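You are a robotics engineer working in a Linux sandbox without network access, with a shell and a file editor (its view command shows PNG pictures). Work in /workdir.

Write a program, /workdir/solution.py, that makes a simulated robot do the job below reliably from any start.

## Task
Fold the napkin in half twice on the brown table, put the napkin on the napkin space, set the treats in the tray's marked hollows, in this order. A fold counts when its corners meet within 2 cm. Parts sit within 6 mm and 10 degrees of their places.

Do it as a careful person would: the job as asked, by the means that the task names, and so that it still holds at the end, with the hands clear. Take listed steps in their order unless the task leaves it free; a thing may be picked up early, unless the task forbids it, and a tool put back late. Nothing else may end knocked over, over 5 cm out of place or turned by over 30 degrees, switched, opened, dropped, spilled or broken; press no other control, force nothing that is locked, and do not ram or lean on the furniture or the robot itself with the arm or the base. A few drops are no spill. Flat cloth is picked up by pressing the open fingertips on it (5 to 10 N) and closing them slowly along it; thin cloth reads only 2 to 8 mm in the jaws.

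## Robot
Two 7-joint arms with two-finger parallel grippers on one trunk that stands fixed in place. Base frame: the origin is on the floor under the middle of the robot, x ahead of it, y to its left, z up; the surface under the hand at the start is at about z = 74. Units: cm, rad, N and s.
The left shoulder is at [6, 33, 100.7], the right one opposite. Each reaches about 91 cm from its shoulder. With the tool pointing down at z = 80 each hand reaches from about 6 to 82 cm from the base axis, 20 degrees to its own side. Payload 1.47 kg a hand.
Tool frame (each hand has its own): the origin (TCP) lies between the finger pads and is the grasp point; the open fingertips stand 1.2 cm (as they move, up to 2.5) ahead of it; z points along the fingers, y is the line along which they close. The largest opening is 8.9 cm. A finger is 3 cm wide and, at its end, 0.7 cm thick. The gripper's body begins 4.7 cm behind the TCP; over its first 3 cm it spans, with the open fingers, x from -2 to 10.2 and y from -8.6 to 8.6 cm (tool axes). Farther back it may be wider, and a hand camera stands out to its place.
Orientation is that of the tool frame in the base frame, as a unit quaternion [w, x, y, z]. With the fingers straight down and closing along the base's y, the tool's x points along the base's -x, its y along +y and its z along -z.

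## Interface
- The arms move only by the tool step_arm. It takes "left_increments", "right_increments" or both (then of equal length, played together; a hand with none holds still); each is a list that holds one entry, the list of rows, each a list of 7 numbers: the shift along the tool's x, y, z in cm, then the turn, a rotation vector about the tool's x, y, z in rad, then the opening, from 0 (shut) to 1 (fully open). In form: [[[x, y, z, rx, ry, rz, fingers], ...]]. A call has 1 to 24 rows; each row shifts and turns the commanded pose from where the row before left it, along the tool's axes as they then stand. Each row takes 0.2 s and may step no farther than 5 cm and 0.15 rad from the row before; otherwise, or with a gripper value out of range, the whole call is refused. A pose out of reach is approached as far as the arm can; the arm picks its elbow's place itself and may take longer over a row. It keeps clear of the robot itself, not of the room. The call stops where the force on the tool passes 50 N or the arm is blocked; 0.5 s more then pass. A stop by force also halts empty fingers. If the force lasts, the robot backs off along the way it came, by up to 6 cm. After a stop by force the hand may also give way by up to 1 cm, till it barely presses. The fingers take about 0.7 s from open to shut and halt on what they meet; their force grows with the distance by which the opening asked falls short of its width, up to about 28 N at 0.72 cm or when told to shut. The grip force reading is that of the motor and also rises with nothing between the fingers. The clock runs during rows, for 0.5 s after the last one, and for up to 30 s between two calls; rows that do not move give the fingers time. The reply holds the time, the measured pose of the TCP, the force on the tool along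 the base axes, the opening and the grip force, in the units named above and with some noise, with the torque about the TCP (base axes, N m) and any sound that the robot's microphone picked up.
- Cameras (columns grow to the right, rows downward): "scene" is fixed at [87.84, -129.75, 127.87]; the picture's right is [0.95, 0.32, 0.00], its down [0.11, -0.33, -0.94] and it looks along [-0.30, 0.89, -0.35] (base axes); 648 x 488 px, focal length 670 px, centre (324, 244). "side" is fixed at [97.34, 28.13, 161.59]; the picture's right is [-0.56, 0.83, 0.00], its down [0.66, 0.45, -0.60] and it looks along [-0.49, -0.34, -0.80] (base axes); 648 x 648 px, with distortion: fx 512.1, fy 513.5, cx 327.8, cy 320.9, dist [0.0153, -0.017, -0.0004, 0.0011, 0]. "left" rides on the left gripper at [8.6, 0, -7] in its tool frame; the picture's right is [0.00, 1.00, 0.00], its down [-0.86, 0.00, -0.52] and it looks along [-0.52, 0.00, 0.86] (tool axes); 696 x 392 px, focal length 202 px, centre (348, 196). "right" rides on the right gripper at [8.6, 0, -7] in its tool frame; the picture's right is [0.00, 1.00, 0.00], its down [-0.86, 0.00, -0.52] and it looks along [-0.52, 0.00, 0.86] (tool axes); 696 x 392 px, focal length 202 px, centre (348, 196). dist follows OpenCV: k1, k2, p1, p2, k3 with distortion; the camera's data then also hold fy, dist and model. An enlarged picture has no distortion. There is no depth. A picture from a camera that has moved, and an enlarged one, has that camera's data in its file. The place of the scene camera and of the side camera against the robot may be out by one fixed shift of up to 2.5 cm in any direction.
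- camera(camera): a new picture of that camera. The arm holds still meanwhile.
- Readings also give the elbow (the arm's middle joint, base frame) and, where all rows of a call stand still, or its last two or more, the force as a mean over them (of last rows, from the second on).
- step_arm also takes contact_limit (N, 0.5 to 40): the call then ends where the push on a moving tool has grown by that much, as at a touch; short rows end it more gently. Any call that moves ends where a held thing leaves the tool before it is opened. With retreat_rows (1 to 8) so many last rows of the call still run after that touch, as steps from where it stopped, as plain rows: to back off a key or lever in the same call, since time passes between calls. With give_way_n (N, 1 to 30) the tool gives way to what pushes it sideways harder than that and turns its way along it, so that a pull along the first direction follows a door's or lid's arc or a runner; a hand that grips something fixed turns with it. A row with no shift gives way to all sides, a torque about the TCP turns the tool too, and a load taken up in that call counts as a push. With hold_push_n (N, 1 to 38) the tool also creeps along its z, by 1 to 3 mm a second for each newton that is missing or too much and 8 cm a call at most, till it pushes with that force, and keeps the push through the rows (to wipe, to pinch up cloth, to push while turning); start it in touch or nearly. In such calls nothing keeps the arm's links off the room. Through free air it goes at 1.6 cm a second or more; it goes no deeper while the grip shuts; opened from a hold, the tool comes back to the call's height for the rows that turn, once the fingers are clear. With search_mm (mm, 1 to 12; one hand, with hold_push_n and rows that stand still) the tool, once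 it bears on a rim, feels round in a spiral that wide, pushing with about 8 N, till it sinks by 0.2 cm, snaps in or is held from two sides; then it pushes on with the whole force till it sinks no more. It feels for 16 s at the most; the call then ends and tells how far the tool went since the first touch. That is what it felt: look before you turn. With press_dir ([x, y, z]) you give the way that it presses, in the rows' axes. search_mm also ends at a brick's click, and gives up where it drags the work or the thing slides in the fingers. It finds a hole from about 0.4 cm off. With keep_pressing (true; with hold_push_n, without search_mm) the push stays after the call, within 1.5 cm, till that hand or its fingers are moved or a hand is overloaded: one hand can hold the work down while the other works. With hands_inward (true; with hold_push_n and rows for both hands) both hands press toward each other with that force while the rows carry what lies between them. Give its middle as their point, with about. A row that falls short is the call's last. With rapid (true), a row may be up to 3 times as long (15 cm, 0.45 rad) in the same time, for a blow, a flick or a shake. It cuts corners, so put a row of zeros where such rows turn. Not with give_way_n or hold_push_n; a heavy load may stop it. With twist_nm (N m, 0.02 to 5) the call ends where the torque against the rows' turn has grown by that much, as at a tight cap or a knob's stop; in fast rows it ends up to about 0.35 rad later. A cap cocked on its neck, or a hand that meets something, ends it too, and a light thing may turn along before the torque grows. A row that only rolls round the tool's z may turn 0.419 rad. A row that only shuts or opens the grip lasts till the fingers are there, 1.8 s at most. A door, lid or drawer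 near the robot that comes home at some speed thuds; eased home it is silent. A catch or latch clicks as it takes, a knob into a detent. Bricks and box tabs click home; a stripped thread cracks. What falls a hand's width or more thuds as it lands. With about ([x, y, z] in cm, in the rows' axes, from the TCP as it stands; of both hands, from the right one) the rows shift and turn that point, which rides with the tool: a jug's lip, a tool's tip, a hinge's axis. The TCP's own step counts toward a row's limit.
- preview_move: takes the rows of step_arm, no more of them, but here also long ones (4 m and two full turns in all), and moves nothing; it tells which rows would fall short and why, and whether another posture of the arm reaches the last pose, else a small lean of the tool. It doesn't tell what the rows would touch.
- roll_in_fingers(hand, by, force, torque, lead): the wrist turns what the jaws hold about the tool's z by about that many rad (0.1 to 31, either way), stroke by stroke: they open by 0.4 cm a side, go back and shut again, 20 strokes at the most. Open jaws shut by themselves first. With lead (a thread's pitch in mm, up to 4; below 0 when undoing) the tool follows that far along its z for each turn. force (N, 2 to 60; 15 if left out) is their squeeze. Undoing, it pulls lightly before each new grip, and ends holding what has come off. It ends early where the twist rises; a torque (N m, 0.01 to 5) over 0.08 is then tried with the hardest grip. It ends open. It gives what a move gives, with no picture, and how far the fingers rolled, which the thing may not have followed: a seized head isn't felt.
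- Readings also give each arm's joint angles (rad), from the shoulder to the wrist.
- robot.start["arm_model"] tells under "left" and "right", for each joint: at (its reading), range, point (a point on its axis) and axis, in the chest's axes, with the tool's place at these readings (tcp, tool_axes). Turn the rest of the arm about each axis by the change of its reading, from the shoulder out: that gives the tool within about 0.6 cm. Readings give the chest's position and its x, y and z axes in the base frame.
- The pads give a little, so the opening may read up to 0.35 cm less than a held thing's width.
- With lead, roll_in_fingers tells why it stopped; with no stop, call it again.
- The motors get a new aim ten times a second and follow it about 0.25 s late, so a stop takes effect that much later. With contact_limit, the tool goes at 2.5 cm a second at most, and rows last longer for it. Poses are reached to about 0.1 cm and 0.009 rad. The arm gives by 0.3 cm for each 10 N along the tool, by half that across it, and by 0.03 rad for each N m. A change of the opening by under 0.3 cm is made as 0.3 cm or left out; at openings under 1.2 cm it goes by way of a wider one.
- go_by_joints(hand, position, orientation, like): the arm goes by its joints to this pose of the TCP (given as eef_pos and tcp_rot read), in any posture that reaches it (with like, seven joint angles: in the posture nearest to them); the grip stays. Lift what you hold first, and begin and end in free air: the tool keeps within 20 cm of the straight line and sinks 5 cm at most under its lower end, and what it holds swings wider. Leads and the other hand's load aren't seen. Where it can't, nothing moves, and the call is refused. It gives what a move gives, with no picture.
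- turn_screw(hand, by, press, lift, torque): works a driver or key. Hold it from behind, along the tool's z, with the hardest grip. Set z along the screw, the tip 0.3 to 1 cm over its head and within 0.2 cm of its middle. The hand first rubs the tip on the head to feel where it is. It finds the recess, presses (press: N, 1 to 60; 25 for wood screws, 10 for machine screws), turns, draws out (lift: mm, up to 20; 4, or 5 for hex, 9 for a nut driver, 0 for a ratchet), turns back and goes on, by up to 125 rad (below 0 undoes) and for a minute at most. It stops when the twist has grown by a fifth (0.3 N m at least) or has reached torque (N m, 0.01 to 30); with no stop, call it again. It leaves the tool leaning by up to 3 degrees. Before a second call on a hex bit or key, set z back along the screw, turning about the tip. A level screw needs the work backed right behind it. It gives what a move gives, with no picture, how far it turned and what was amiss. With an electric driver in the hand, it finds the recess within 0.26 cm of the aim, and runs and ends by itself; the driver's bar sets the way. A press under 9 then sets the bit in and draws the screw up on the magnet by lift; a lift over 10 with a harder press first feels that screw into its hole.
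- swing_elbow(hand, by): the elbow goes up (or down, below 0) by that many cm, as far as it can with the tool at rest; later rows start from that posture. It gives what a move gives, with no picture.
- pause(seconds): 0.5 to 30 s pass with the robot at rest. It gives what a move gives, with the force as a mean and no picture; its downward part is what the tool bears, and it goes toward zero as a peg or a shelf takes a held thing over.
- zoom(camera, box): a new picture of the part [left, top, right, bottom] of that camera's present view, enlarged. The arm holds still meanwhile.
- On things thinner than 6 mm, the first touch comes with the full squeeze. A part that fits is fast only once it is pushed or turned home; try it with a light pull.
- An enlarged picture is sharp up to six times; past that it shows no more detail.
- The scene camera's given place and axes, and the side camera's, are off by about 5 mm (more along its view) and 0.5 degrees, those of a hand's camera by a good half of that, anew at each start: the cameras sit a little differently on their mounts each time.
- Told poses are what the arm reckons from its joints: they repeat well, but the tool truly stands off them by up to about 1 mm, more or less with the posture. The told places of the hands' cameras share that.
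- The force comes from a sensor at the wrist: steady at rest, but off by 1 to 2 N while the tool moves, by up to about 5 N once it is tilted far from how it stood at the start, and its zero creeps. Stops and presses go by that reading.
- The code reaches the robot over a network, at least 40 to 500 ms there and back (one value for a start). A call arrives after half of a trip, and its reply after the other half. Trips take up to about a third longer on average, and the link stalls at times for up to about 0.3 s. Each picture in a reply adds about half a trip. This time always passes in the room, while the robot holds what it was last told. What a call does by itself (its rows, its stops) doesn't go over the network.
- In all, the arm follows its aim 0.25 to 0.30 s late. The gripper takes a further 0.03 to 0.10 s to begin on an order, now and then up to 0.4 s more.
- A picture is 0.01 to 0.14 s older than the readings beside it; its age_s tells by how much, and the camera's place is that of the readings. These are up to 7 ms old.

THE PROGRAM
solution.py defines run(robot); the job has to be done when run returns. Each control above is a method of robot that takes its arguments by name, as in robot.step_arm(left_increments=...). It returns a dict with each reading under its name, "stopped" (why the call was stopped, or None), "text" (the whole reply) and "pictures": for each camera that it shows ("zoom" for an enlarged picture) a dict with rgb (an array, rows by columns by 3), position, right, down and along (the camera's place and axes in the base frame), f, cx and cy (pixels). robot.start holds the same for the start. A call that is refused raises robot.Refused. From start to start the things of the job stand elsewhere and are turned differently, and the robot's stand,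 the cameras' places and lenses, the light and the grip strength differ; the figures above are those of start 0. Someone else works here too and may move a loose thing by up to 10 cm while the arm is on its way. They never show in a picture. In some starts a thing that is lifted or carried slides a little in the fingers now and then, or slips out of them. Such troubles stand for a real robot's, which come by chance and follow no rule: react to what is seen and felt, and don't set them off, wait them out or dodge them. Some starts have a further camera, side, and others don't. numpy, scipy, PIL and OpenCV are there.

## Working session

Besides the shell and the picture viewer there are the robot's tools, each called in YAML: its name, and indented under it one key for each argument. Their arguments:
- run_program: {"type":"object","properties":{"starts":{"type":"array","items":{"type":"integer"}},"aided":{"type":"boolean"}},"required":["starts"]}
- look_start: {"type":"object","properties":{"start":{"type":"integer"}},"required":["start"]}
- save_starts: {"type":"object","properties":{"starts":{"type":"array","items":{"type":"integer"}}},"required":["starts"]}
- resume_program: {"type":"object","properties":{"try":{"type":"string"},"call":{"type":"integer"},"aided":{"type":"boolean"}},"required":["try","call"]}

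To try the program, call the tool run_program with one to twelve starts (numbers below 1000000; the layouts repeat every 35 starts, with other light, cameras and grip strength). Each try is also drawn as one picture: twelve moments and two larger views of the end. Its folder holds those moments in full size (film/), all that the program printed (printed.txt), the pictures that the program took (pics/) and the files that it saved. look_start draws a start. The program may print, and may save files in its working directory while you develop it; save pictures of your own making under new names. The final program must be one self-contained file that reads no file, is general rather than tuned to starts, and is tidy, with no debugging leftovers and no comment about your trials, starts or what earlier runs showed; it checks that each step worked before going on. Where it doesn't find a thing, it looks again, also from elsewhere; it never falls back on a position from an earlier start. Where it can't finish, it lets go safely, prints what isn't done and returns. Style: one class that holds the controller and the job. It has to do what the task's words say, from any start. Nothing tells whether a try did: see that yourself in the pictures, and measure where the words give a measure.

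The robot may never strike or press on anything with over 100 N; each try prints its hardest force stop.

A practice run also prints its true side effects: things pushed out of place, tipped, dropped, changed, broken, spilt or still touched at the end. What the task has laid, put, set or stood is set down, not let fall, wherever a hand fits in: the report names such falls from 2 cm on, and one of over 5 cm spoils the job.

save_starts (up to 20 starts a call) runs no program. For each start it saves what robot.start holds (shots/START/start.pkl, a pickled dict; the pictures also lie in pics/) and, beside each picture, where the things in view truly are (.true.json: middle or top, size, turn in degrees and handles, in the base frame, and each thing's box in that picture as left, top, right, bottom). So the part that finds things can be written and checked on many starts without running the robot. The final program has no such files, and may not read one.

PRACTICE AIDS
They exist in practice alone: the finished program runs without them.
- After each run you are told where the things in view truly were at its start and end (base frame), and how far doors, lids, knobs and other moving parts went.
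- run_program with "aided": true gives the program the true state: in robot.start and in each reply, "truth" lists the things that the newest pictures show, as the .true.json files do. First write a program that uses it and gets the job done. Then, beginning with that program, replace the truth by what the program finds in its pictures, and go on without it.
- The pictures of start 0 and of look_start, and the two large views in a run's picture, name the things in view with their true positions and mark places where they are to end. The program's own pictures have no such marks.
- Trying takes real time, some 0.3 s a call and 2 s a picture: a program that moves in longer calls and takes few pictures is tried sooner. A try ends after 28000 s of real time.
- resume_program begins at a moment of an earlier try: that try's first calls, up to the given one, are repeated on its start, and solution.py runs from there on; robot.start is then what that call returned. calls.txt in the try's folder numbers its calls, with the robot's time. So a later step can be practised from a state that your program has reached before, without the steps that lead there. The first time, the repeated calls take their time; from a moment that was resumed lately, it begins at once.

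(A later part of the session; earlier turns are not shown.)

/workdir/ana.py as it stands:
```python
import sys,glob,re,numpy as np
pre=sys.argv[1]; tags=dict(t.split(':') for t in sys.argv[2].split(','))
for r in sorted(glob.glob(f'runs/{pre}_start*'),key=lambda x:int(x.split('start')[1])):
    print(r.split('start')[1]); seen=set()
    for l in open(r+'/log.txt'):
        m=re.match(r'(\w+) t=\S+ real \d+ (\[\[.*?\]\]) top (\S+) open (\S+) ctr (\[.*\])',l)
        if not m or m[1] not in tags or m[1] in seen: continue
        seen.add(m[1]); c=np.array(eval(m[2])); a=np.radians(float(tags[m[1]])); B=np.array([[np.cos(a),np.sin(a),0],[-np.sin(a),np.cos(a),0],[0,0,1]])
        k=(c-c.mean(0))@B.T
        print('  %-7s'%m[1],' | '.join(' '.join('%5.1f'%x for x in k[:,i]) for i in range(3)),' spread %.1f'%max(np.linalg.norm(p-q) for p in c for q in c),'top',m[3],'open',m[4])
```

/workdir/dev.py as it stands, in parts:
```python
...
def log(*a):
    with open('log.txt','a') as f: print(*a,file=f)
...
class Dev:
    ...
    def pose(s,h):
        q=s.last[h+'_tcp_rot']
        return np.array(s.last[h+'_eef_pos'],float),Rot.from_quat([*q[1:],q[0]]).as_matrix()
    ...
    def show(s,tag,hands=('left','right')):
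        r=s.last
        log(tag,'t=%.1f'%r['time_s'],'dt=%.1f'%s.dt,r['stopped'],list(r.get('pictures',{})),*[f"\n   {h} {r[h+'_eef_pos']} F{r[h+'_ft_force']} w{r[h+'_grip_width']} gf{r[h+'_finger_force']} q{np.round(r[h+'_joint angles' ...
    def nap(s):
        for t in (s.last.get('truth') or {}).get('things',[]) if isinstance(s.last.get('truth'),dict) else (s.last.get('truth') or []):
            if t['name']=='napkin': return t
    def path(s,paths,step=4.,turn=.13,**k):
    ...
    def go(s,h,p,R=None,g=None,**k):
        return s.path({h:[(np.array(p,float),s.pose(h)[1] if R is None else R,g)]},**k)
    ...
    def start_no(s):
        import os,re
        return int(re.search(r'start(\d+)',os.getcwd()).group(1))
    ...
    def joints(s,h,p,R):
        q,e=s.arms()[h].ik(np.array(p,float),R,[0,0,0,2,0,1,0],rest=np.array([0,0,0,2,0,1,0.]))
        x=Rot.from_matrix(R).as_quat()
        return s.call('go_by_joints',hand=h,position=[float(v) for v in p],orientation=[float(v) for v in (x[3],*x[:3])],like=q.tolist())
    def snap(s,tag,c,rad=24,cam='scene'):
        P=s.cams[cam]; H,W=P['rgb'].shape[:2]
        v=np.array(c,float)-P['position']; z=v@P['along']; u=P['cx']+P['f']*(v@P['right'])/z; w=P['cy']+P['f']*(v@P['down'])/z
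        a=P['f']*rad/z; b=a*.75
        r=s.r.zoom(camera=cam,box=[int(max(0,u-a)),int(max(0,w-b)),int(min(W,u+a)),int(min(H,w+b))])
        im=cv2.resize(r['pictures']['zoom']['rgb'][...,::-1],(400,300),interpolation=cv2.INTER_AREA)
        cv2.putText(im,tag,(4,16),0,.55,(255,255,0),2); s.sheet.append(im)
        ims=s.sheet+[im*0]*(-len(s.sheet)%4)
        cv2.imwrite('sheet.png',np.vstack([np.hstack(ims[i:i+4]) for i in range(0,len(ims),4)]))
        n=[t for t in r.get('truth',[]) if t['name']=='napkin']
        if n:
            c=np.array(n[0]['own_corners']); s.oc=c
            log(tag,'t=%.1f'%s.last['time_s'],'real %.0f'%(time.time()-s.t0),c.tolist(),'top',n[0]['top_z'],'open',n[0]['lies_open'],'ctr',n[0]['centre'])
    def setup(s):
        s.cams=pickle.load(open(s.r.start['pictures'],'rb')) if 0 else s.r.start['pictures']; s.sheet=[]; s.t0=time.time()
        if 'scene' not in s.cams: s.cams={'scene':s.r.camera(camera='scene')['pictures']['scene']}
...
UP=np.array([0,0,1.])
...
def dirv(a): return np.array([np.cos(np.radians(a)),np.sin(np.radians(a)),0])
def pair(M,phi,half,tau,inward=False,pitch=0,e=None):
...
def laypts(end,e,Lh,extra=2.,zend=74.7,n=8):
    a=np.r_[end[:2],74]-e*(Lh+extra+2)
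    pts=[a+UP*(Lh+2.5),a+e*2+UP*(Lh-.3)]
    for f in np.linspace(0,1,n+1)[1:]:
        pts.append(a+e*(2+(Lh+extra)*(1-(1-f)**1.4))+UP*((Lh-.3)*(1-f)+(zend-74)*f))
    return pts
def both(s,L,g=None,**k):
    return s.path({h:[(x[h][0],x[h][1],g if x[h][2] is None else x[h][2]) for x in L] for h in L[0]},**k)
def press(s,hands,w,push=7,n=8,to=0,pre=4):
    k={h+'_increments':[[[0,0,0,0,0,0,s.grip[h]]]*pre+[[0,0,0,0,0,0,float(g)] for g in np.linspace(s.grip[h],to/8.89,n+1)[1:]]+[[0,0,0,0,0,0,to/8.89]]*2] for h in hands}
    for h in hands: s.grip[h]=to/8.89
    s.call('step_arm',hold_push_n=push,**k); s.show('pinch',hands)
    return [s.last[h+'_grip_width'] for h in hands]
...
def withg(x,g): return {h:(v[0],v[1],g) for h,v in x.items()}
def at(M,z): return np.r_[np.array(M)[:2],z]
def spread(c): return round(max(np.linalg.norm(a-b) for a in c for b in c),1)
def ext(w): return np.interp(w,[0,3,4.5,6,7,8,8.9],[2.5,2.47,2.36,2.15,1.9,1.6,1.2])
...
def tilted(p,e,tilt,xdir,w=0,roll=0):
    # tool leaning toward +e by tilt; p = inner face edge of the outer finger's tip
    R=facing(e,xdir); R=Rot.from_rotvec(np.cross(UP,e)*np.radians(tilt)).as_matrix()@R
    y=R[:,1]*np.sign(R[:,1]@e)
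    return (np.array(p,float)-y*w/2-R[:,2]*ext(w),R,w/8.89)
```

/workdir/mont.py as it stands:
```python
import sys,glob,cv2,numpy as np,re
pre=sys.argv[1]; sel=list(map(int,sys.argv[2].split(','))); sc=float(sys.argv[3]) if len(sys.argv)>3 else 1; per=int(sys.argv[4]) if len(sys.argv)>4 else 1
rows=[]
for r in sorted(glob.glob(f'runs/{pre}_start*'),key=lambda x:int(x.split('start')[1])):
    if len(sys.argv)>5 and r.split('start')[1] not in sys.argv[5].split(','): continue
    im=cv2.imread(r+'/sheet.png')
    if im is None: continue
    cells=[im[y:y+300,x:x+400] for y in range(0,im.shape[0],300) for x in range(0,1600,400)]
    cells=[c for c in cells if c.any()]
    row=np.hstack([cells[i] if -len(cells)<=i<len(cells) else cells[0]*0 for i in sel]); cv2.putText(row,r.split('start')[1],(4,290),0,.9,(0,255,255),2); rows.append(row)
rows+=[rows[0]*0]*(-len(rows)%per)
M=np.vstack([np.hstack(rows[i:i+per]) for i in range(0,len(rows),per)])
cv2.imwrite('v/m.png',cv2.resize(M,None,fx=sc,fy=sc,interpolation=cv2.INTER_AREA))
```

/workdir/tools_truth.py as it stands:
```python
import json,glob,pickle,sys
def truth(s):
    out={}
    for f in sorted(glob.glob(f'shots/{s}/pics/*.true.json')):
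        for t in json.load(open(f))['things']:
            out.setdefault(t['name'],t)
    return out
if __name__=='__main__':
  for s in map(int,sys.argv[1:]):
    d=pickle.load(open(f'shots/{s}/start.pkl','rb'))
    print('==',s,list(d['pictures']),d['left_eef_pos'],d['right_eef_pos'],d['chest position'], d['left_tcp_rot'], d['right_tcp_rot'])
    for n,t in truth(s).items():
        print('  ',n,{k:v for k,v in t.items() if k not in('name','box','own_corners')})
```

View /workdir/v/m.png

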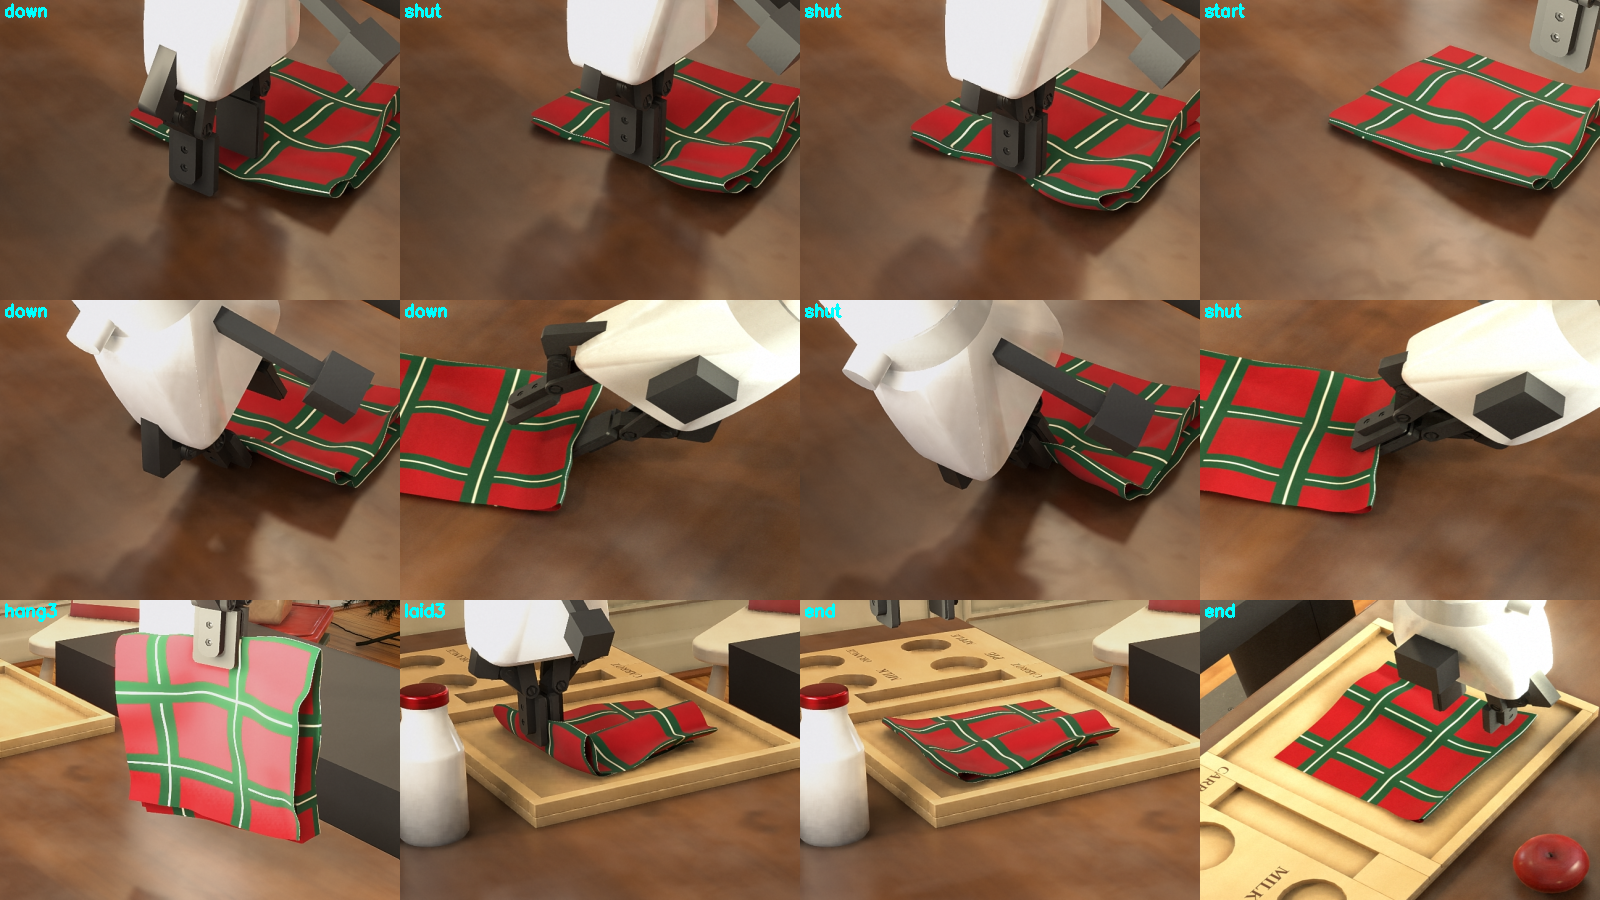

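```bash
cd /workdir
python ana.py 009 hang:110,hang2:20; python ana.py 008 hang:0,open:0 | head -30; python - <<'EOF'
from tools_truth import truth
import numpy as np
for s in range(20):
    c=np.array(truth(s)['napkin']['own_corners']); print(s,np.round(c.mean(0)[:2],1),[round(np.degrees(np.arctan2(*(c[(i+1)%4]-c[i])[1::-1])),1) for i in range(4)],[round(np.linalg.norm(c[(i+1)%4]-c[i]),1) for i in range(4)])
EOF
```

```text
9
  hang      1.5   0.4  -1.3  -0.7 | -16.1  15.5  16.0 -15.4 |   0.1   0.0   0.0  -0.2  spread 32.2 top 91.5 open 0.11
  hang2    -0.3  -0.7  -1.3   2.3 |   0.1   0.5  -0.2  -0.4 |  -0.3   0.3  -0.1   0.1  spread 3.7 top 91.7 open 0.1
44
  hang      0.9   0.3  -0.3  -0.8 | -16.1  15.5  16.1 -15.5 |   0.2  -0.0  -0.1   0.1  spread 32.2 top 91.5 open 0.09
  hang2    -0.1  -0.3  -1.8   2.2 |   0.7   0.9  -1.2  -0.5 |  -0.5  -0.1   0.0   0.6  spread 4.1 top 91.3 open 0.08
79
  hang      0.3   1.0  -1.1  -0.2 | -16.0  15.6  16.0 -15.6 |   0.0   0.1  -0.1  -0.1  spread 32.0 top 91.3 open 0.11
  hang2     0.5  -0.2  -1.3   1.0 |  -0.2   1.3  -0.5  -0.7 |  -0.1  -0.2   0.0   0.2  spread 2.4 top 91.5 open 0.11
114
  hang      0.7   0.6  -1.0  -0.2 | -16.0  15.6  16.1 -15.6 |   0.0   0.0   0.0  -0.2  spread 32.2 top 91.3 open 0.11
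  hang2    -0.1  -0.6  -0.7   1.4 |  -0.1   0.5  -0.2  -0.3 |  -0.2   0.3  -0.3   0.1  spread 2.2 top 91.5 open 0.08
149
  hang     -0.3   1.1  -0.2  -0.6 | -16.1  15.4  15.9 -15.2 |  -0.0   0.2   0.1  -0.2  spread 32.0 top 91.3 open 0.1
  hang2     1.0   0.7  -3.1   1.4 |  -0.4  -0.3   0.5   0.1 |  -0.5   0.2   0.2   0.2  spread 4.5 top 92.0 open 0.09
184
  hang      0.2   0.5  -0.3  -0.4 | -16.0  15.6  16.1 -15.6 |   0.1   0.1  -0.2   0.0  spread 32.1 top 91.2 open 0.09
  hang2     0.4  -0.1  -2.2   1.8 |   0.2   0.1  -0.2  -0.1 |  -0.5   0.1   0.1   0.4  spread 4.0 top 91.8 open 0.08
9
  hang     -0.1  -0.3   0.2   0.2 |  16.0 -15.5 -16.0  15.6 |   0.1  -0.1  -0.1   0.0  spread 32.0 top 91.4 open 0.08
  open     -0.4   0.0   0.4  -0.1 |  16.1 -15.8 -16.0  15.9 |  -0.0  -0.0   0.1  -0.0  spread 32.1 top 75.5 open 0.5
44
  hang     -0.5   0.1   0.5  -0.0 |  15.8 -15.1 -15.9  15.1 |   0.1  -0.2   0.1   0.0  spread 31.7 top 91.2 open 0.09
  open     -0.3  -0.1   0.3   0.1 |  16.0 -15.5 -15.9  15.3 |  -0.0  -0.0   0.0   0.0  spread 31.9 top 76.1 open 0.48
79
  hang     -0.2  -0.2   0.3   0.2 |  16.0 -15.6 -16.0  15.6 |   0.2   0.0  -0.1  -0.1  spread 32.0 top 91.6 open 0.08
  open     -0.3  -0.0   0.2   0.2 |  15.9 -15.8 -16.1  15.8 |   0.2  -0.0  -0.0  -0.0  spread 32.0 top 75.7 open 0.49
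114
  hang     -0.0  -1.0  -0.0   1.1 |  15.7 -15.7 -15.7  15.7 |  -0.1   0.0  -0.2   0.2  spread 31.5 top 91.1 open 0.1
  open     -0.3  -0.2  -0.2   0.8 |  15.6 -15.7 -15.9  16.0 |   0.1   0.0  -0.1  -0.1  spread 31.9 top 76.1 open 0.48
149
  hang      0.0  -1.0   0.3   0.5 |  15.4 -14.9 -15.9  15.5 |   0.5   0.3  -0.7  -0.1  spread 31.5 top 90.4 open 0.09
  open     -0.8  -0.4   1.0   0.1 |  15.7 -15.3 -15.9  15.5 |  -0.2   0.2   0.0  -0.1  spread 31.7 top 75.4 open 0.49
0 [50.5 17.4] [np.float64(-91.1), np.float64(-1.6), np.float64(88.9), np.float64(179.6)] [np.float64(31.2), np.float64(32.0), np.float64(31.9), np.float64(32.0)]
1 [60.1 21.5] [np.float64(-90.0), np.float64(-0.9), np.float64(89.8), np.float64(-179.3)] [np.float64(31.1), np.float64(31.9), np.float64(32.0), np.float64(32.0)]
2 [47.7 33. ] [np.float64(-100.4), np.float64(-11.4), np.float64(79.4), np.float64(170.3)] [np.float64(31.0), np.float64(31.9), np.float64(31.9), np.float64(32.1)]
3 [44.6 30.1] [np.float64(-85.0), np.float64(4.3), np.float64(94.9), np.float64(-174.3)] [np.float64(31.1), np.float64(32.0), np.float64(31.9), np.float64(32.1)]
4 [47.5 19.6] [np.float64(-108.7), np.float64(-19.4), np.float64(71.2), np.float64(162.1)] [np.float64(31.1), np.float64(31.9), np.float64(32.0), np.float64(31.9)]
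5 [58.2 21.2] [np.float64(-107.0), np.float64(-17.9), np.float64(72.9), np.float64(163.7)] [np.float64(31.1), np.float64(31.9), np.float64(31.9), np.float64(32.0)]
6 [46.7 30.6] [np.float64(-95.0), np.float64(-5.7), np.float64(85.1), np.float64(175.7)] [np.float64(31.1), np.float64(32.1), np.float64(31.9), np.float64(32.0)]
7 [56.3 20.9] [np.float64(-68.9), np.float64(20.5), np.float64(111.3), np.float64(-157.9)] [np.float64(31.1), np.float64(32.0), np.float64(32.0), np.float64(31.9)]
8 [52.5 33. ] [np.float64(-88.3), np.float64(0.9), np.float64(91.6), np.float64(-177.7)] [np.float64(31.1), np.float64(31.9), np.float64(31.9), np.float64(31.9)]
9 [44.8 19.4] [np.float64(-89.4), np.float64(-0.2), np.float64(90.5), np.float64(-178.7)] [np.float64(31.1), np.float64(31.9), np.float64(31.9), np.float64(31.9)]
10 [58.1 27.3] [np.float64(-93.5), np.float64(-2.9), np.float64(86.3), np.float64(177.0)] [np.float64(31.4), np.float64(31.9), np.float64(31.3), np.float64(32.0)]
11 [56.2 29.7] [np.float64(-106.6), np.float64(-17.4), np.float64(73.5), np.float64(164.2)] [np.float64(31.1), np.float64(32.1), np.float64(32.0), np.float64(32.0)]
12 [48.7 35.9] [np.float64(-83.7), np.float64(5.7), np.float64(96.5), np.float64(-173.0)] [np.float64(31.2), np.float64(32.1), np.float64(31.9), np.float64(31.9)]
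13 [45.8 22.8] [np.float64(-91.1), np.float64(-1.6), np.float64(88.9), np.float64(179.8)] [np.float64(31.1), np.float64(32.0), np.float64(31.9), np.float64(32.0)]
14 [47.4 26. ] [np.float64(-100.8), np.float64(-11.3), np.float64(79.4), np.float64(170.3)] [np.float64(31.0), np.float64(32.0), np.float64(31.9), np.float64(32.0)]
15 [39.   6.9] [np.float64(-88.0), np.float64(1.3), np.float64(92.0), np.float64(-177.3)] [np.float64(31.1), np.float64(31.9), np.float64(31.9), np.float64(31.9)]
16 [44.6 29.8] [np.float64(-83.9), np.float64(5.4), np.float64(96.1), np.float64(-173.0)] [np.float64(31.1), np.float64(31.9), np.float64(32.0), np.float64(31.9)]
17 [51.3 19.6] [np.float64(-90.4), np.float64(-1.3), np.float64(89.6), np.float64(-179.6)] [np.float64(31.1), np.float64(32.0), np.float64(32.0), np.float64(32.0)]
18 [42.6 30.2] [np.float64(-74.4), np.float64(14.9), np.float64(105.6), np.float64(-163.7)] [np.float64(31.2), np.float64(32.0), np.float64(32.0), np.float64(32.0)]
19 [50.6 19.2] [np.float64(-97.2), np.float64(-7.7), np.float64(82.8), np.float64(173.7)] [np.float64(31.1), np.float64(32.0), np.float64(32.0), np.float64(32.0)]
```

```bash
cd /workdir && cat > solution.py <<'EOF'
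import sys; sys.path.insert(0,'/workdir')
from dev import *
# iron, extra, w2, half, tau, final mode
V=[(0,8,7,6.2,8,'in'),(1,8,7,6.2,8,'flip'),(0,4,7,6.2,8,'tilt'),(1,4,7,6.2,8,'in'),(0,8,6.3,6.2,8,'flip'),(0,8,7,6.5,5,'tilt')]
H=('left','right')
def run(robot):
    d=Dev(robot); d.setup(); v=V[(d.start_no()-9)//35]; iron,ex,w2,half,tau,mode=v; w=4.5
    c=np.array(d.nap()['own_corners']); M=c.mean(0); C=M+[0,0,5]
    u=c[0]+c[3]-c[1]-c[2]; phi=np.degrees(np.arctan2(u[1],u[0]))
    P=pair(at(M,92),phi,14,0,True)
    for h in H: d.joints(h,*P[h][:2])
    d.both([pair(at(M,z),phi,14,0,True) for z in(79,74.6)],w/8.89)
    ws=d.press(H,w); Lh=16-w/2; p1=20; e=dirv(p1+90); pts=laypts(M+e*5.5+[3,-2,0],e,Lh)
    L=[pair(at(M,pts[0][2]),phi,14,0,True)]+[pair(at(M+(pts[0]-M)*f,pts[0][2]),phi+(p1-phi)*f,14,0,True) for f in np.linspace(0,1,9)[1:]]
    d.both(L,step=2.5); d.snap('hang',C)
    d.both([pair(p,p1,14,0,True) for p in pts[1:]],step=2.5); d.show('laid')
    E=pair(pts[-1],p1,14,0,True)
    d.both([withg(E,g) for g in(.15,.3,.45,.45)]+[pair(pts[-1]+e*2+UP*1.5,p1,14,0,True),pair(pts[-1]+e*3+UP*14,p1,14,0,True)])
    d.snap('open',C); c=d.oc
    u=c[0]+c[3]-c[1]-c[2]; p2=np.degrees(np.arctan2(u[1],u[0]))+90; M=c.mean(0)+dirv(p2)*7.7; log('M from release',M-pts[-1],p2)
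    if iron:
        P=pair(M,p2,0,0); K=c.mean(0)+dirv(p2)*14.6
        def ir(s,z): return {h:(at(K+dirv(p2-90)*(s-(0 if h=='left' else 16)),z+2.5),P[h][1],None) for h in H}
        d.both([{h:(d.pose(h)[0],P[h][1],None) for h in H}],2/8.89,turn=.15)
        for s in(13.33,8,2.67):
            d.both([ir(s,78),ir(s,74.5)]); d.press(H,2,push=10,n=1,to=2,pre=1); d.both([ir(s,78)])
        d.both([ir(2.67,88)])
    d.snap('iron',C)
    P=pair(at(M,88),p2,12,tau)
    d.both([{'left':(d.pose('left')[0]+[0,8,0],d.pose('left')[1],None),'right':(d.pose('right')[0]+[0,-16,0],d.pose('right')[1],None)}])
    d.both([P,pair(at(M,80),p2,half,tau),pair(at(M,74.8-2.5+ext(w2)),p2,half,tau)],w2/8.89,turn=.15); d.show('pre2')
    ws+=d.press(H,w2,n=10)
    e=dirv(p2+90); Lh=16-w2/2; pts=laypts(M+e*(13-w2/2),e,Lh,zend=75.5)
    pts=[p-e*(ex-2) for p in pts]+[pts[-1],pts[-1]-UP*.5]
    d.both([pair(p,p2,half,tau) for p in [at(M,pts[0][2]),pts[0]]],step=2.5); d.snap('hang2',C)
    d.both([pair(p,p2,half,tau) for p in pts[1:]],step=2.); d.snap('laid2',C,16)
    E=pair(pts[-1],p2,half,tau)
    d.both([withg(E,g) for g in(.15,.3,.45,.45)]+[pair(pts[-1]+e*2+UP*2,p2,half,tau),pair(pts[-1]+e*3+UP*12,p2,half+3,tau)])
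    d.snap('open2',pts[-1]-e*4,14); c=d.oc; s2=spread(c)
    K=np.array(d.nap()['centre'] if d.nap() else d.ctr)+e*7.7; u=dirv(p2); log('K from release',(K-pts[-1])@e,(K-pts[-1])@u)
    d.go('left',[45,48,100],step=5); h='right'
    def run1(L,**k): d.path({h:L},**k)
    w=4.; t=38; I=at(K+e*1.5,74.1+.7*np.sin(np.radians(t))); G=I-e*3.5
    d.joints(h,*tilted(I+UP*14,e,t,u,w)[:2])
    run1([tilted(I+UP*z,e,t,u,w) for z in(6,0)]); run1([tilted(G,e,t,u,w)],step=.7); d.show('scoop'); d.snap('down',K,12)
    run1([tilted(G,e,t,u,x) for x in list(np.linspace(w,0,9)[1:])+[0,0]])
    ws.append(d.last['right_grip_width'])
    F=lambda p,e=e,u=u:tilted(p,e,0,u)
    run1([F(at(G-e*5,82)),F(at(G-e*7,92))],step=2.5); d.snap('hang3',at(G-e*7,86),14)
    T=np.array([40.6,-24.9,74.8]); e3=dirv(0 if mode=='flip' else 180); Lh=13.8; end=T+e3*(Lh-8.8)
    pts=[p+UP*.8 for p in laypts(end,e3,Lh,extra=1,zend=75.2)]
    tl=[0,0]+list(np.linspace(0,30 if mode=='tilt' else 0,len(pts)-1)[1:])
    G=lambda p,t=tl[-1]:tilted(p,e3,t,dirv(90))
    run1([G(at(pts[0],93),0)],step=3.5); run1([G(p,t) for p,t in zip(pts,tl)],step=2.); d.snap('laid3',T,16)
    E=G(pts[-1])
    run1([(E[0],E[1],g) for g in(.12,.2,.3,.3)]+[G(pts[-1]+e3*2+UP*2)[:2]+(None,),G(pts[-1]+e3*3+UP*12)[:2]+(None,)])
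    d.snap('end',T,16); d.snap('end',T,16,'side'); c=d.oc
    print(v,ws,'fold2',s2,'end',spread(c),'real %.0f'%(time.time()-d.t0))
EOF
sed -i "s/c=np.array(n\[0\]\['own_corners'\]); s.oc=c/c=np.array(n[0]['own_corners']); s.oc=c; s.ctr=n[0]['centre']/" dev.py; sed -i "s/np.array(d.nap()\['centre'\] if d.nap() else d.ctr)/np.array(d.ctr)/" solution.py
```

```text
(no output)
```

run_program:
  starts: [9,44,79,114,149,184]
  aided: true

```text
start 9: the program ran to its end; ended at 79 s after 33 calls; force stops 0; side effects: none; picture: runs/014_start9/film.png
truly, at the start (base frame, cm): napkin middle [44.9, 19.4, 74.2], its own corners [[28.7, 34.8, 74.0], [29.0, 3.7, 74.0], [60.9, 3.6, 74.1], [60.6, 35.5, 74.0]], 100% lying open; brown table top [61.0, -5.0, 74.0], turned -90.0 degrees; napkin space top [40.6, -24.9, 74.8], turned -90.0 degrees; wooden treat tray middle [40.6, -34.0, 74.9], turned -90.0 degrees; small milk bottle middle [58.3, -16.3, 79.2], turned -78.0 degrees; mince pie middle [67.8, -21.0, 75.4], turned -178.0 degrees; small orange middle [61.1, -39.9, 76.2], turned 114.0 degrees; small apple middle [58.9, -31.1, 76.4], turned -89.0 degrees; carrot middle [68.6, -6.7, 75.1], turned 22.0 degrees
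truly, at the end (base frame, cm): napkin middle [40.4, -24.9, 75.3], its own corners [[47.9, -32.3, 74.9], [47.1, -31.5, 74.9], [47.6, -32.4, 74.8], [47.9, -32.5, 74.9]], 23% lying open; brown table top [61.0, -5.0, 74.0], turned -90.0 degrees; napkin space top [40.6, -24.9, 74.8], turned -90.0 degrees; wooden treat tray middle [40.6, -34.0, 74.9], turned -90.0 degrees; small milk bottle middle [58.3, -16.3, 79.2], turned -78.0 degrees; mince pie middle [67.8, -21.0, 75.4], turned -178.0 degrees; small orange middle [61.1, -39.9, 76.2], turned 114.0 degrees; small apple middle [58.9, -31.1, 76.4], turned -89.0 degrees; carrot middle [68.6, -6.7, 75.1], turned 22.0 degrees
(0, 8, 7, 6.2, 8, 'in') [0.14, 0.14, 0.25, 0.22, 0.32] fold2 1.4 end 1.3 real 530

start 44: the program ran to its end; ended at 109 s after 44 calls; force stops 0; side effects: none; picture: runs/014_start44/film.png
truly, at the start (base frame, cm): napkin middle [44.9, 19.4, 74.2], its own corners [[28.7, 34.8, 74.0], [29.0, 3.7, 74.0], [60.9, 3.6, 74.1], [60.6, 35.5, 74.0]], 100% lying open; brown table top [61.0, -5.0, 74.0], turned -90.0 degrees; napkin space top [40.6, -24.9, 74.8], turned -90.0 degrees; wooden treat tray middle [40.6, -34.0, 74.9], turned -90.0 degrees; small milk bottle middle [58.3, -16.3, 79.2], turned -78.0 degrees; mince pie middle [67.8, -21.0, 75.4], turned -178.0 degrees; small orange middle [61.1, -39.9, 76.2], turned 114.0 degrees; small apple middle [58.9, -31.1, 76.4], turned -89.0 degrees; carrot middle [68.6, -6.7, 75.1], turned 22.0 degrees
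truly, at the end (base frame, cm): napkin middle [42.1, -24.7, 75.3], its own corners [[34.6, -32.1, 75.5], [35.0, -30.9, 75.3], [34.7, -32.0, 75.5], [35.8, -32.6, 74.8]], 22% lying open; brown table top [61.0, -5.0, 74.0], turned -90.0 degrees; napkin space top [40.6, -24.9, 74.8], turned -90.0 degrees; wooden treat tray middle [40.6, -34.0, 74.9], turned -90.0 degrees; small milk bottle middle [58.3, -16.3, 79.2], turned -78.0 degrees; mince pie middle [67.8, -21.0, 75.4], turned -178.0 degrees; small orange middle [61.1, -39.9, 76.2], turned 114.0 degrees; small apple middle [58.9, -31.1, 76.4], turned -89.0 degrees; carrot middle [68.6, -6.7, 75.1], turned 22.0 degrees
(1, 8, 7, 6.2, 8, 'flip') [0.16, 0.16, 0.2, 0.2, 0.2] fold2 1.7 end 1.9 real 745

start 79: the program ran to its end; ended at 76 s after 33 calls; force stops 0; side effects: none; picture: runs/014_start79/film.png
truly, at the start (base frame, cm): napkin middle [44.9, 19.4, 74.2], its own corners [[28.6, 34.8, 74.0], [29.0, 3.7, 74.0], [60.9, 3.6, 74.1], [60.6, 35.6, 74.0]], 100% lying open; brown table top [61.0, -5.0, 74.0], turned -90.0 degrees; napkin space top [40.6, -24.9, 74.8], turned -90.0 degrees; wooden treat tray middle [40.7, -34.0, 74.9], turned -90.0 degrees; small milk bottle middle [58.3, -16.3, 79.2], turned -78.0 degrees; mince pie middle [67.8, -21.0, 75.4], turned -178.0 degrees; small orange middle [61.1, -39.9, 76.2], turned 114.0 degrees; small apple middle [58.9, -31.1, 76.4], turned -89.0 degrees; carrot middle [68.6, -6.7, 75.1], turned 22.0 degrees
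truly, at the end (base frame, cm): napkin middle [40.3, -25.0, 75.1], its own corners [[48.0, -32.6, 74.8], [46.9, -31.6, 74.9], [47.5, -32.3, 74.8], [47.6, -32.9, 74.9]], 24% lying open; brown table top [61.0, -5.0, 74.0], turned -90.0 degrees; napkin space top [40.6, -24.9, 74.8], turned -90.0 degrees; wooden treat tray middle [40.7, -34.0, 74.9], turned -90.0 degrees; small milk bottle middle [58.3, -16.3, 79.2], turned -78.0 degrees; mince pie middle [67.8, -21.0, 75.4], turned -178.0 degrees; small orange middle [61.1, -39.9, 76.2], turned 114.0 degrees; small apple middle [58.9, -31.1, 76.4], turned -89.0 degrees; carrot middle [68.6, -6.7, 75.1], turned 22.0 degrees
(0, 4, 7, 6.2, 8, 'tilt') [0.15, 0.15, 0.25, 0.2, 0.25] fold2 1.5 end 1.5 real 608

start 114: the program ran to its end; ended at 101 s after 44 calls; force stops 0; side effects: none; picture: runs/014_start114/film.png
truly, at the start (base frame, cm): napkin middle [44.9, 19.4, 74.2], its own corners [[28.7, 34.8, 74.0], [29.0, 3.7, 74.0], [60.9, 3.6, 74.1], [60.6, 35.5, 74.0]], 100% lying open; brown table top [61.0, -5.0, 74.0], turned -90.0 degrees; napkin space top [40.6, -24.9, 74.8], turned -90.0 degrees; wooden treat tray middle [40.6, -34.0, 74.9], turned -90.0 degrees; small milk bottle middle [58.3, -16.3, 79.2], turned -78.0 degrees; mince pie middle [67.8, -21.0, 75.4], turned -178.0 degrees; small orange middle [61.1, -39.9, 76.2], turned 114.0 degrees; small apple middle [58.9, -31.1, 76.4], turned -89.0 degrees; carrot middle [68.6, -6.7, 75.1], turned 22.0 degrees
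truly, at the end (base frame, cm): napkin middle [40.0, -25.0, 75.2], its own corners [[47.3, -33.2, 74.8], [47.1, -30.5, 74.9], [47.2, -32.2, 74.8], [46.7, -33.6, 75.0]], 23% lying open; brown table top [61.0, -5.0, 74.0], turned -90.0 degrees; napkin space top [40.6, -24.9, 74.8], turned -90.0 degrees; wooden treat tray middle [40.6, -34.0, 74.9], turned -90.0 degrees; small milk bottle middle [58.3, -16.3, 79.2], turned -78.0 degrees; mince pie middle [67.8, -21.0, 75.4], turned -178.0 degrees; small orange middle [61.1, -39.9, 76.2], turned 114.0 degrees; small apple middle [58.9, -31.1, 76.4], turned -89.0 degrees; carrot middle [68.6, -6.7, 75.1], turned 22.0 degrees
(1, 4, 7, 6.2, 8, 'in') [0.16, 0.16, 0.24, 0.2, 0.2] fold2 2.8 end 3.1 real 692

start 149: the program ran to its end; ended at 81 s after 33 calls; force stops 0; side effects: none; picture: runs/014_start149/film.png
truly, at the start (base frame, cm): napkin middle [44.9, 19.4, 74.2], its own corners [[28.7, 34.8, 74.0], [29.0, 3.7, 74.0], [60.9, 3.6, 74.1], [60.6, 35.5, 74.0]], 100% lying open; brown table top [61.0, -5.0, 74.0], turned -90.0 degrees; napkin space top [40.6, -24.9, 74.8], turned -90.0 degrees; wooden treat tray middle [40.6, -34.0, 74.9], turned -90.0 degrees; small milk bottle middle [58.3, -16.3, 79.2], turned -78.0 degrees; mince pie middle [67.8, -21.0, 75.4], turned -178.0 degrees; small orange middle [61.1, -39.9, 76.2], turned 114.0 degrees; small apple middle [58.9, -31.1, 76.4], turned -89.0 degrees; carrot middle [68.6, -6.7, 75.1], turned 22.0 degrees
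truly, at the end (base frame, cm): napkin middle [41.2, -25.0, 75.3], its own corners [[33.3, -31.8, 74.9], [33.6, -31.1, 75.4], [33.9, -32.3, 75.6], [34.8, -32.2, 74.8]], 22% lying open; brown table top [61.0, -5.0, 74.0], turned -90.0 degrees; napkin space top [40.6, -24.9, 74.8], turned -90.0 degrees; wooden treat tray middle [40.6, -34.0, 74.9], turned -90.0 degrees; small milk bottle middle [58.3, -16.3, 79.2], turned -78.0 degrees; mince pie middle [67.8, -21.0, 75.4], turned -178.0 degrees; small orange middle [61.1, -39.9, 76.2], turned 114.0 degrees; small apple middle [58.9, -31.1, 76.4], turned -89.0 degrees; carrot middle [68.6, -6.7, 75.1], turned 22.0 degrees
(0, 8, 6.3, 6.2, 8, 'flip') [0.16, 0.16, 0.21, 0.21, 0.21] fold2 1.8 end 1.7 real 584

start 184: the program ran to its end; ended at 85 s after 33 calls; force stops 0; side effects: none; picture: runs/014_start184/film.png
truly, at the start (base frame, cm): napkin middle [44.9, 19.4, 74.2], its own corners [[28.7, 34.8, 74.0], [29.0, 3.7, 74.0], [60.9, 3.6, 74.1], [60.6, 35.5, 74.0]], 100% lying open; brown table top [61.0, -5.0, 74.0], turned -90.0 degrees; napkin space top [40.6, -24.9, 74.8], turned -90.0 degrees; wooden treat tray middle [40.6, -34.0, 74.9], turned -90.0 degrees; small milk bottle middle [58.3, -16.3, 79.2], turned -78.0 degrees; mince pie middle [67.8, -21.0, 75.4], turned -178.0 degrees; small orange middle [61.1, -39.9, 76.2], turned 114.0 degrees; small apple middle [58.9, -31.1, 76.4], turned -89.0 degrees; carrot middle [68.6, -6.7, 75.1], turned 22.0 degrees
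truly, at the end (base frame, cm): napkin middle [60.3, 20.6, 76.1], its own corners [[60.5, 13.9, 74.0], [59.3, 14.2, 74.1], [56.0, 12.6, 74.9], [63.8, 14.2, 74.0]], 16% lying open; brown table top [61.0, -5.0, 74.0], turned -90.0 degrees; napkin space top [40.6, -24.9, 74.8], turned -90.0 degrees; wooden treat tray middle [40.6, -34.0, 74.9], turned -90.0 degrees; small milk bottle middle [58.3, -16.3, 79.2], turned -78.0 degrees; mince pie middle [67.8, -21.0, 75.4], turned -178.0 degrees; small orange middle [61.1, -39.9, 76.2], turned 114.0 degrees; small apple middle [58.9, -31.1, 76.4], turned -89.0 degrees; carrot middle [68.6, -6.7, 75.1], turned 22.0 degrees
(0, 8, 7, 6.5, 5, 'tilt') [0.15, 0.15, 0.19, 0.19, 0.08] fold2 6.2 end 8.0 real 406
```

```bash
cd /workdir; python ana.py 014 iron:110,hang2:200,open2:200,hang3:200,end:180; grep -h "from release" runs/014*/log.txt; python mont.py 014 5,6,7,9,10 0.8
```

```text
9
  iron      0.4   0.4  -0.4  -0.4 | -16.2  15.8  16.1 -15.7 |  -0.0  -0.0   0.1  -0.0  spread 32.2 top 75.9 open 0.49
  hang2    -0.3   0.3   0.9  -1.0 |  -0.3  -0.2   0.4   0.1 |  -0.2   0.4  -0.1  -0.0  spread 1.9 top 91.6 open 0.07
  open2    -0.5   0.6   0.4  -0.5 |   0.1  -0.6   0.3   0.3 |  -0.0   0.0  -0.0   0.0  spread 1.4 top 76.3 open 0.23
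  hang3    -0.1  -0.2   1.2  -0.9 |   0.1  -0.4   0.0   0.3 |  -0.2   0.5  -0.1  -0.1  spread 2.1 top 93.8 open 0.06
  end      -0.3   0.5   0.0  -0.3 |   0.1  -0.7   0.2   0.3 |   0.0   0.0  -0.1   0.0  spread 1.3 top 76.9 open 0.23
44
  iron     -0.1   0.7  -0.0  -0.5 | -16.1  15.7  16.1 -15.7 |  -0.0  -0.0   0.1  -0.0  spread 32.1 top 75.0 open 0.5
  hang2    -0.6   0.4   1.3  -1.1 |   0.3  -0.9   0.2   0.3 |  -0.1  -0.1  -0.1   0.4  spread 2.5 top 91.7 open 0.07
  open2    -0.8   0.5   0.4  -0.1 |   0.2  -0.9   0.1   0.7 |  -0.1   0.0  -0.1   0.1  spread 1.7 top 77.5 open 0.23
  hang3     0.0  -0.4   1.4  -1.0 |   0.1  -0.8   0.1   0.6 |  -0.5   0.3   0.0   0.1  spread 2.4 top 94.4 open 0.06
  end       0.4   0.0   0.4  -0.8 |   0.2  -1.0   0.1   0.7 |   0.2   0.0   0.2  -0.5  spread 1.9 top 77.0 open 0.22
79
  iron      0.3   0.4  -0.2  -0.5 | -16.1  15.7  16.1 -15.7 |  -0.0  -0.0   0.1  -0.0  spread 32.2 top 75.7 open 0.5
  hang2    -0.5   0.1   1.5  -1.1 |   0.3  -0.5  -0.1   0.3 |  -0.0   0.0  -0.5   0.5  spread 2.7 top 91.8 open 0.08
  open2    -0.6   0.4   0.4  -0.3 |   0.2  -0.8   0.1   0.5 |  -0.0   0.0  -0.0   0.0  spread 1.5 top 76.4 open 0.24
  hang3    -0.0  -0.2   1.0  -0.8 |   0.3  -0.7   0.0   0.4 |  -0.4   0.5   0.0  -0.1  spread 1.8 top 94.0 open 0.07
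  end      -0.5   0.6   0.1  -0.1 |   0.2  -0.7  -0.1   0.5 |  -0.0   0.1  -0.0   0.1  spread 1.5 top 76.3 open 0.24
114
  iron     -0.1   0.8  -0.1  -0.6 | -16.0  15.8  16.1 -15.8 |  -0.1  -0.1   0.1   0.0  spread 32.1 top 75.2 open 0.51
  hang2     0.0   0.2   1.7  -1.9 |   0.5  -1.0  -0.1   0.6 |   0.1  -0.2  -0.4   0.5  spread 3.8 top 91.7 open 0.07
  open2    -0.5   0.1   0.2   0.2 |   0.5  -1.7   0.2   1.1 |  -0.1   0.0  -0.1   0.1  spread 2.8 top 76.2 open 0.24
  hang3    -0.0  -0.5   2.0  -1.5 |   0.6  -1.6  -0.2   1.2 |  -0.2   0.0  -0.0   0.2  spread 3.8 top 93.8 open 0.06
  end      -0.2  -0.0  -0.1   0.4 |   0.8  -1.9  -0.2   1.2 |  -0.1   0.0  -0.1   0.1  spread 3.1 top 76.4 open 0.23
149
  iron      0.1   0.6  -0.3  -0.3 | -16.0  15.8  16.1 -15.9 |  -0.0  -0.0   0.1  -0.0  spread 32.1 top 75.8 open 0.49
  hang2    -0.0   1.7   1.9  -3.6 |  -0.7  -0.4   0.2   0.9 |  -0.9  -0.0   0.1   1.0  spread 5.6 top 91.8 open 0.09
  open2    -1.0  -0.1   0.6   0.5 |  -0.2  -0.9   0.5   0.6 |  -0.0  -0.0  -0.0   0.1  spread 1.8 top 76.2 open 0.23
  hang3    -0.0   0.1   0.9  -1.0 |  -0.3  -0.6   0.4   0.5 |  -0.8  -0.2   0.2   0.8  spread 2.0 top 93.3 open 0.07
  end       0.6   0.3   0.0  -0.9 |  -0.1  -0.8   0.4   0.4 |  -0.2   0.3   0.4  -0.4  spread 1.8 top 78.2 open 0.22
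184
  iron      0.3   0.4  -0.4  -0.3 | -16.1  15.5  16.0 -15.4 |  -0.2  -0.2  -0.1   0.4  spread 32.1 top 76.0 open 0.48
  hang2     0.2  -0.0   1.9  -2.0 |  -0.2  -0.4   0.5   0.0 |  -0.8   0.5   0.0   0.2  spread 3.9 top 91.0 open 0.06
  open2    -0.2   0.3   3.1  -3.2 |  -0.1  -0.7   0.3   0.5 |   0.0   0.0   0.0   0.0  spread 6.2 top 82.2 open 0.16
  hang3    -0.8   0.3   4.4  -3.8 |   0.1  -0.6  -0.3   0.9 |  -0.2  -0.2   0.8  -0.2  spread 8.3 top 81.5 open 0.15
  end      -0.6   0.6   3.9  -3.9 |  -0.2  -0.5   1.1  -0.5 |  -0.2  -0.2   0.7  -0.2  spread 8.0 top 81.1 open 0.16
M from release [ 1.79438366 -5.01580345 -0.625     ] 109.62962309665703
K from release 3.7728130248383396 -0.40385341497361865
M from release [ 1.77320304 -5.21444234 -0.675     ] 109.59945228867048
K from release 3.658603384695842 -0.5364986410764068
M from release [ 1.85263424 -5.10582981 -0.525     ] 109.95979028084588
K from release -12.48557880683189 -1.7130115614789168
M from release [ 1.87566252 -5.0065462  -0.675     ] 109.97540029739864
K from release 3.666732388343568 -0.41947206624166367
M from release [ 1.74055369 -5.04217061 -0.675     ] 109.65988325637178
K from release 3.826145122337073 -0.48667094453588206
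M from release [ 1.79386208 -5.03402167 -0.675     ] 110.02925076388013
K from release 3.752110818791725 -0.886295761052147
```

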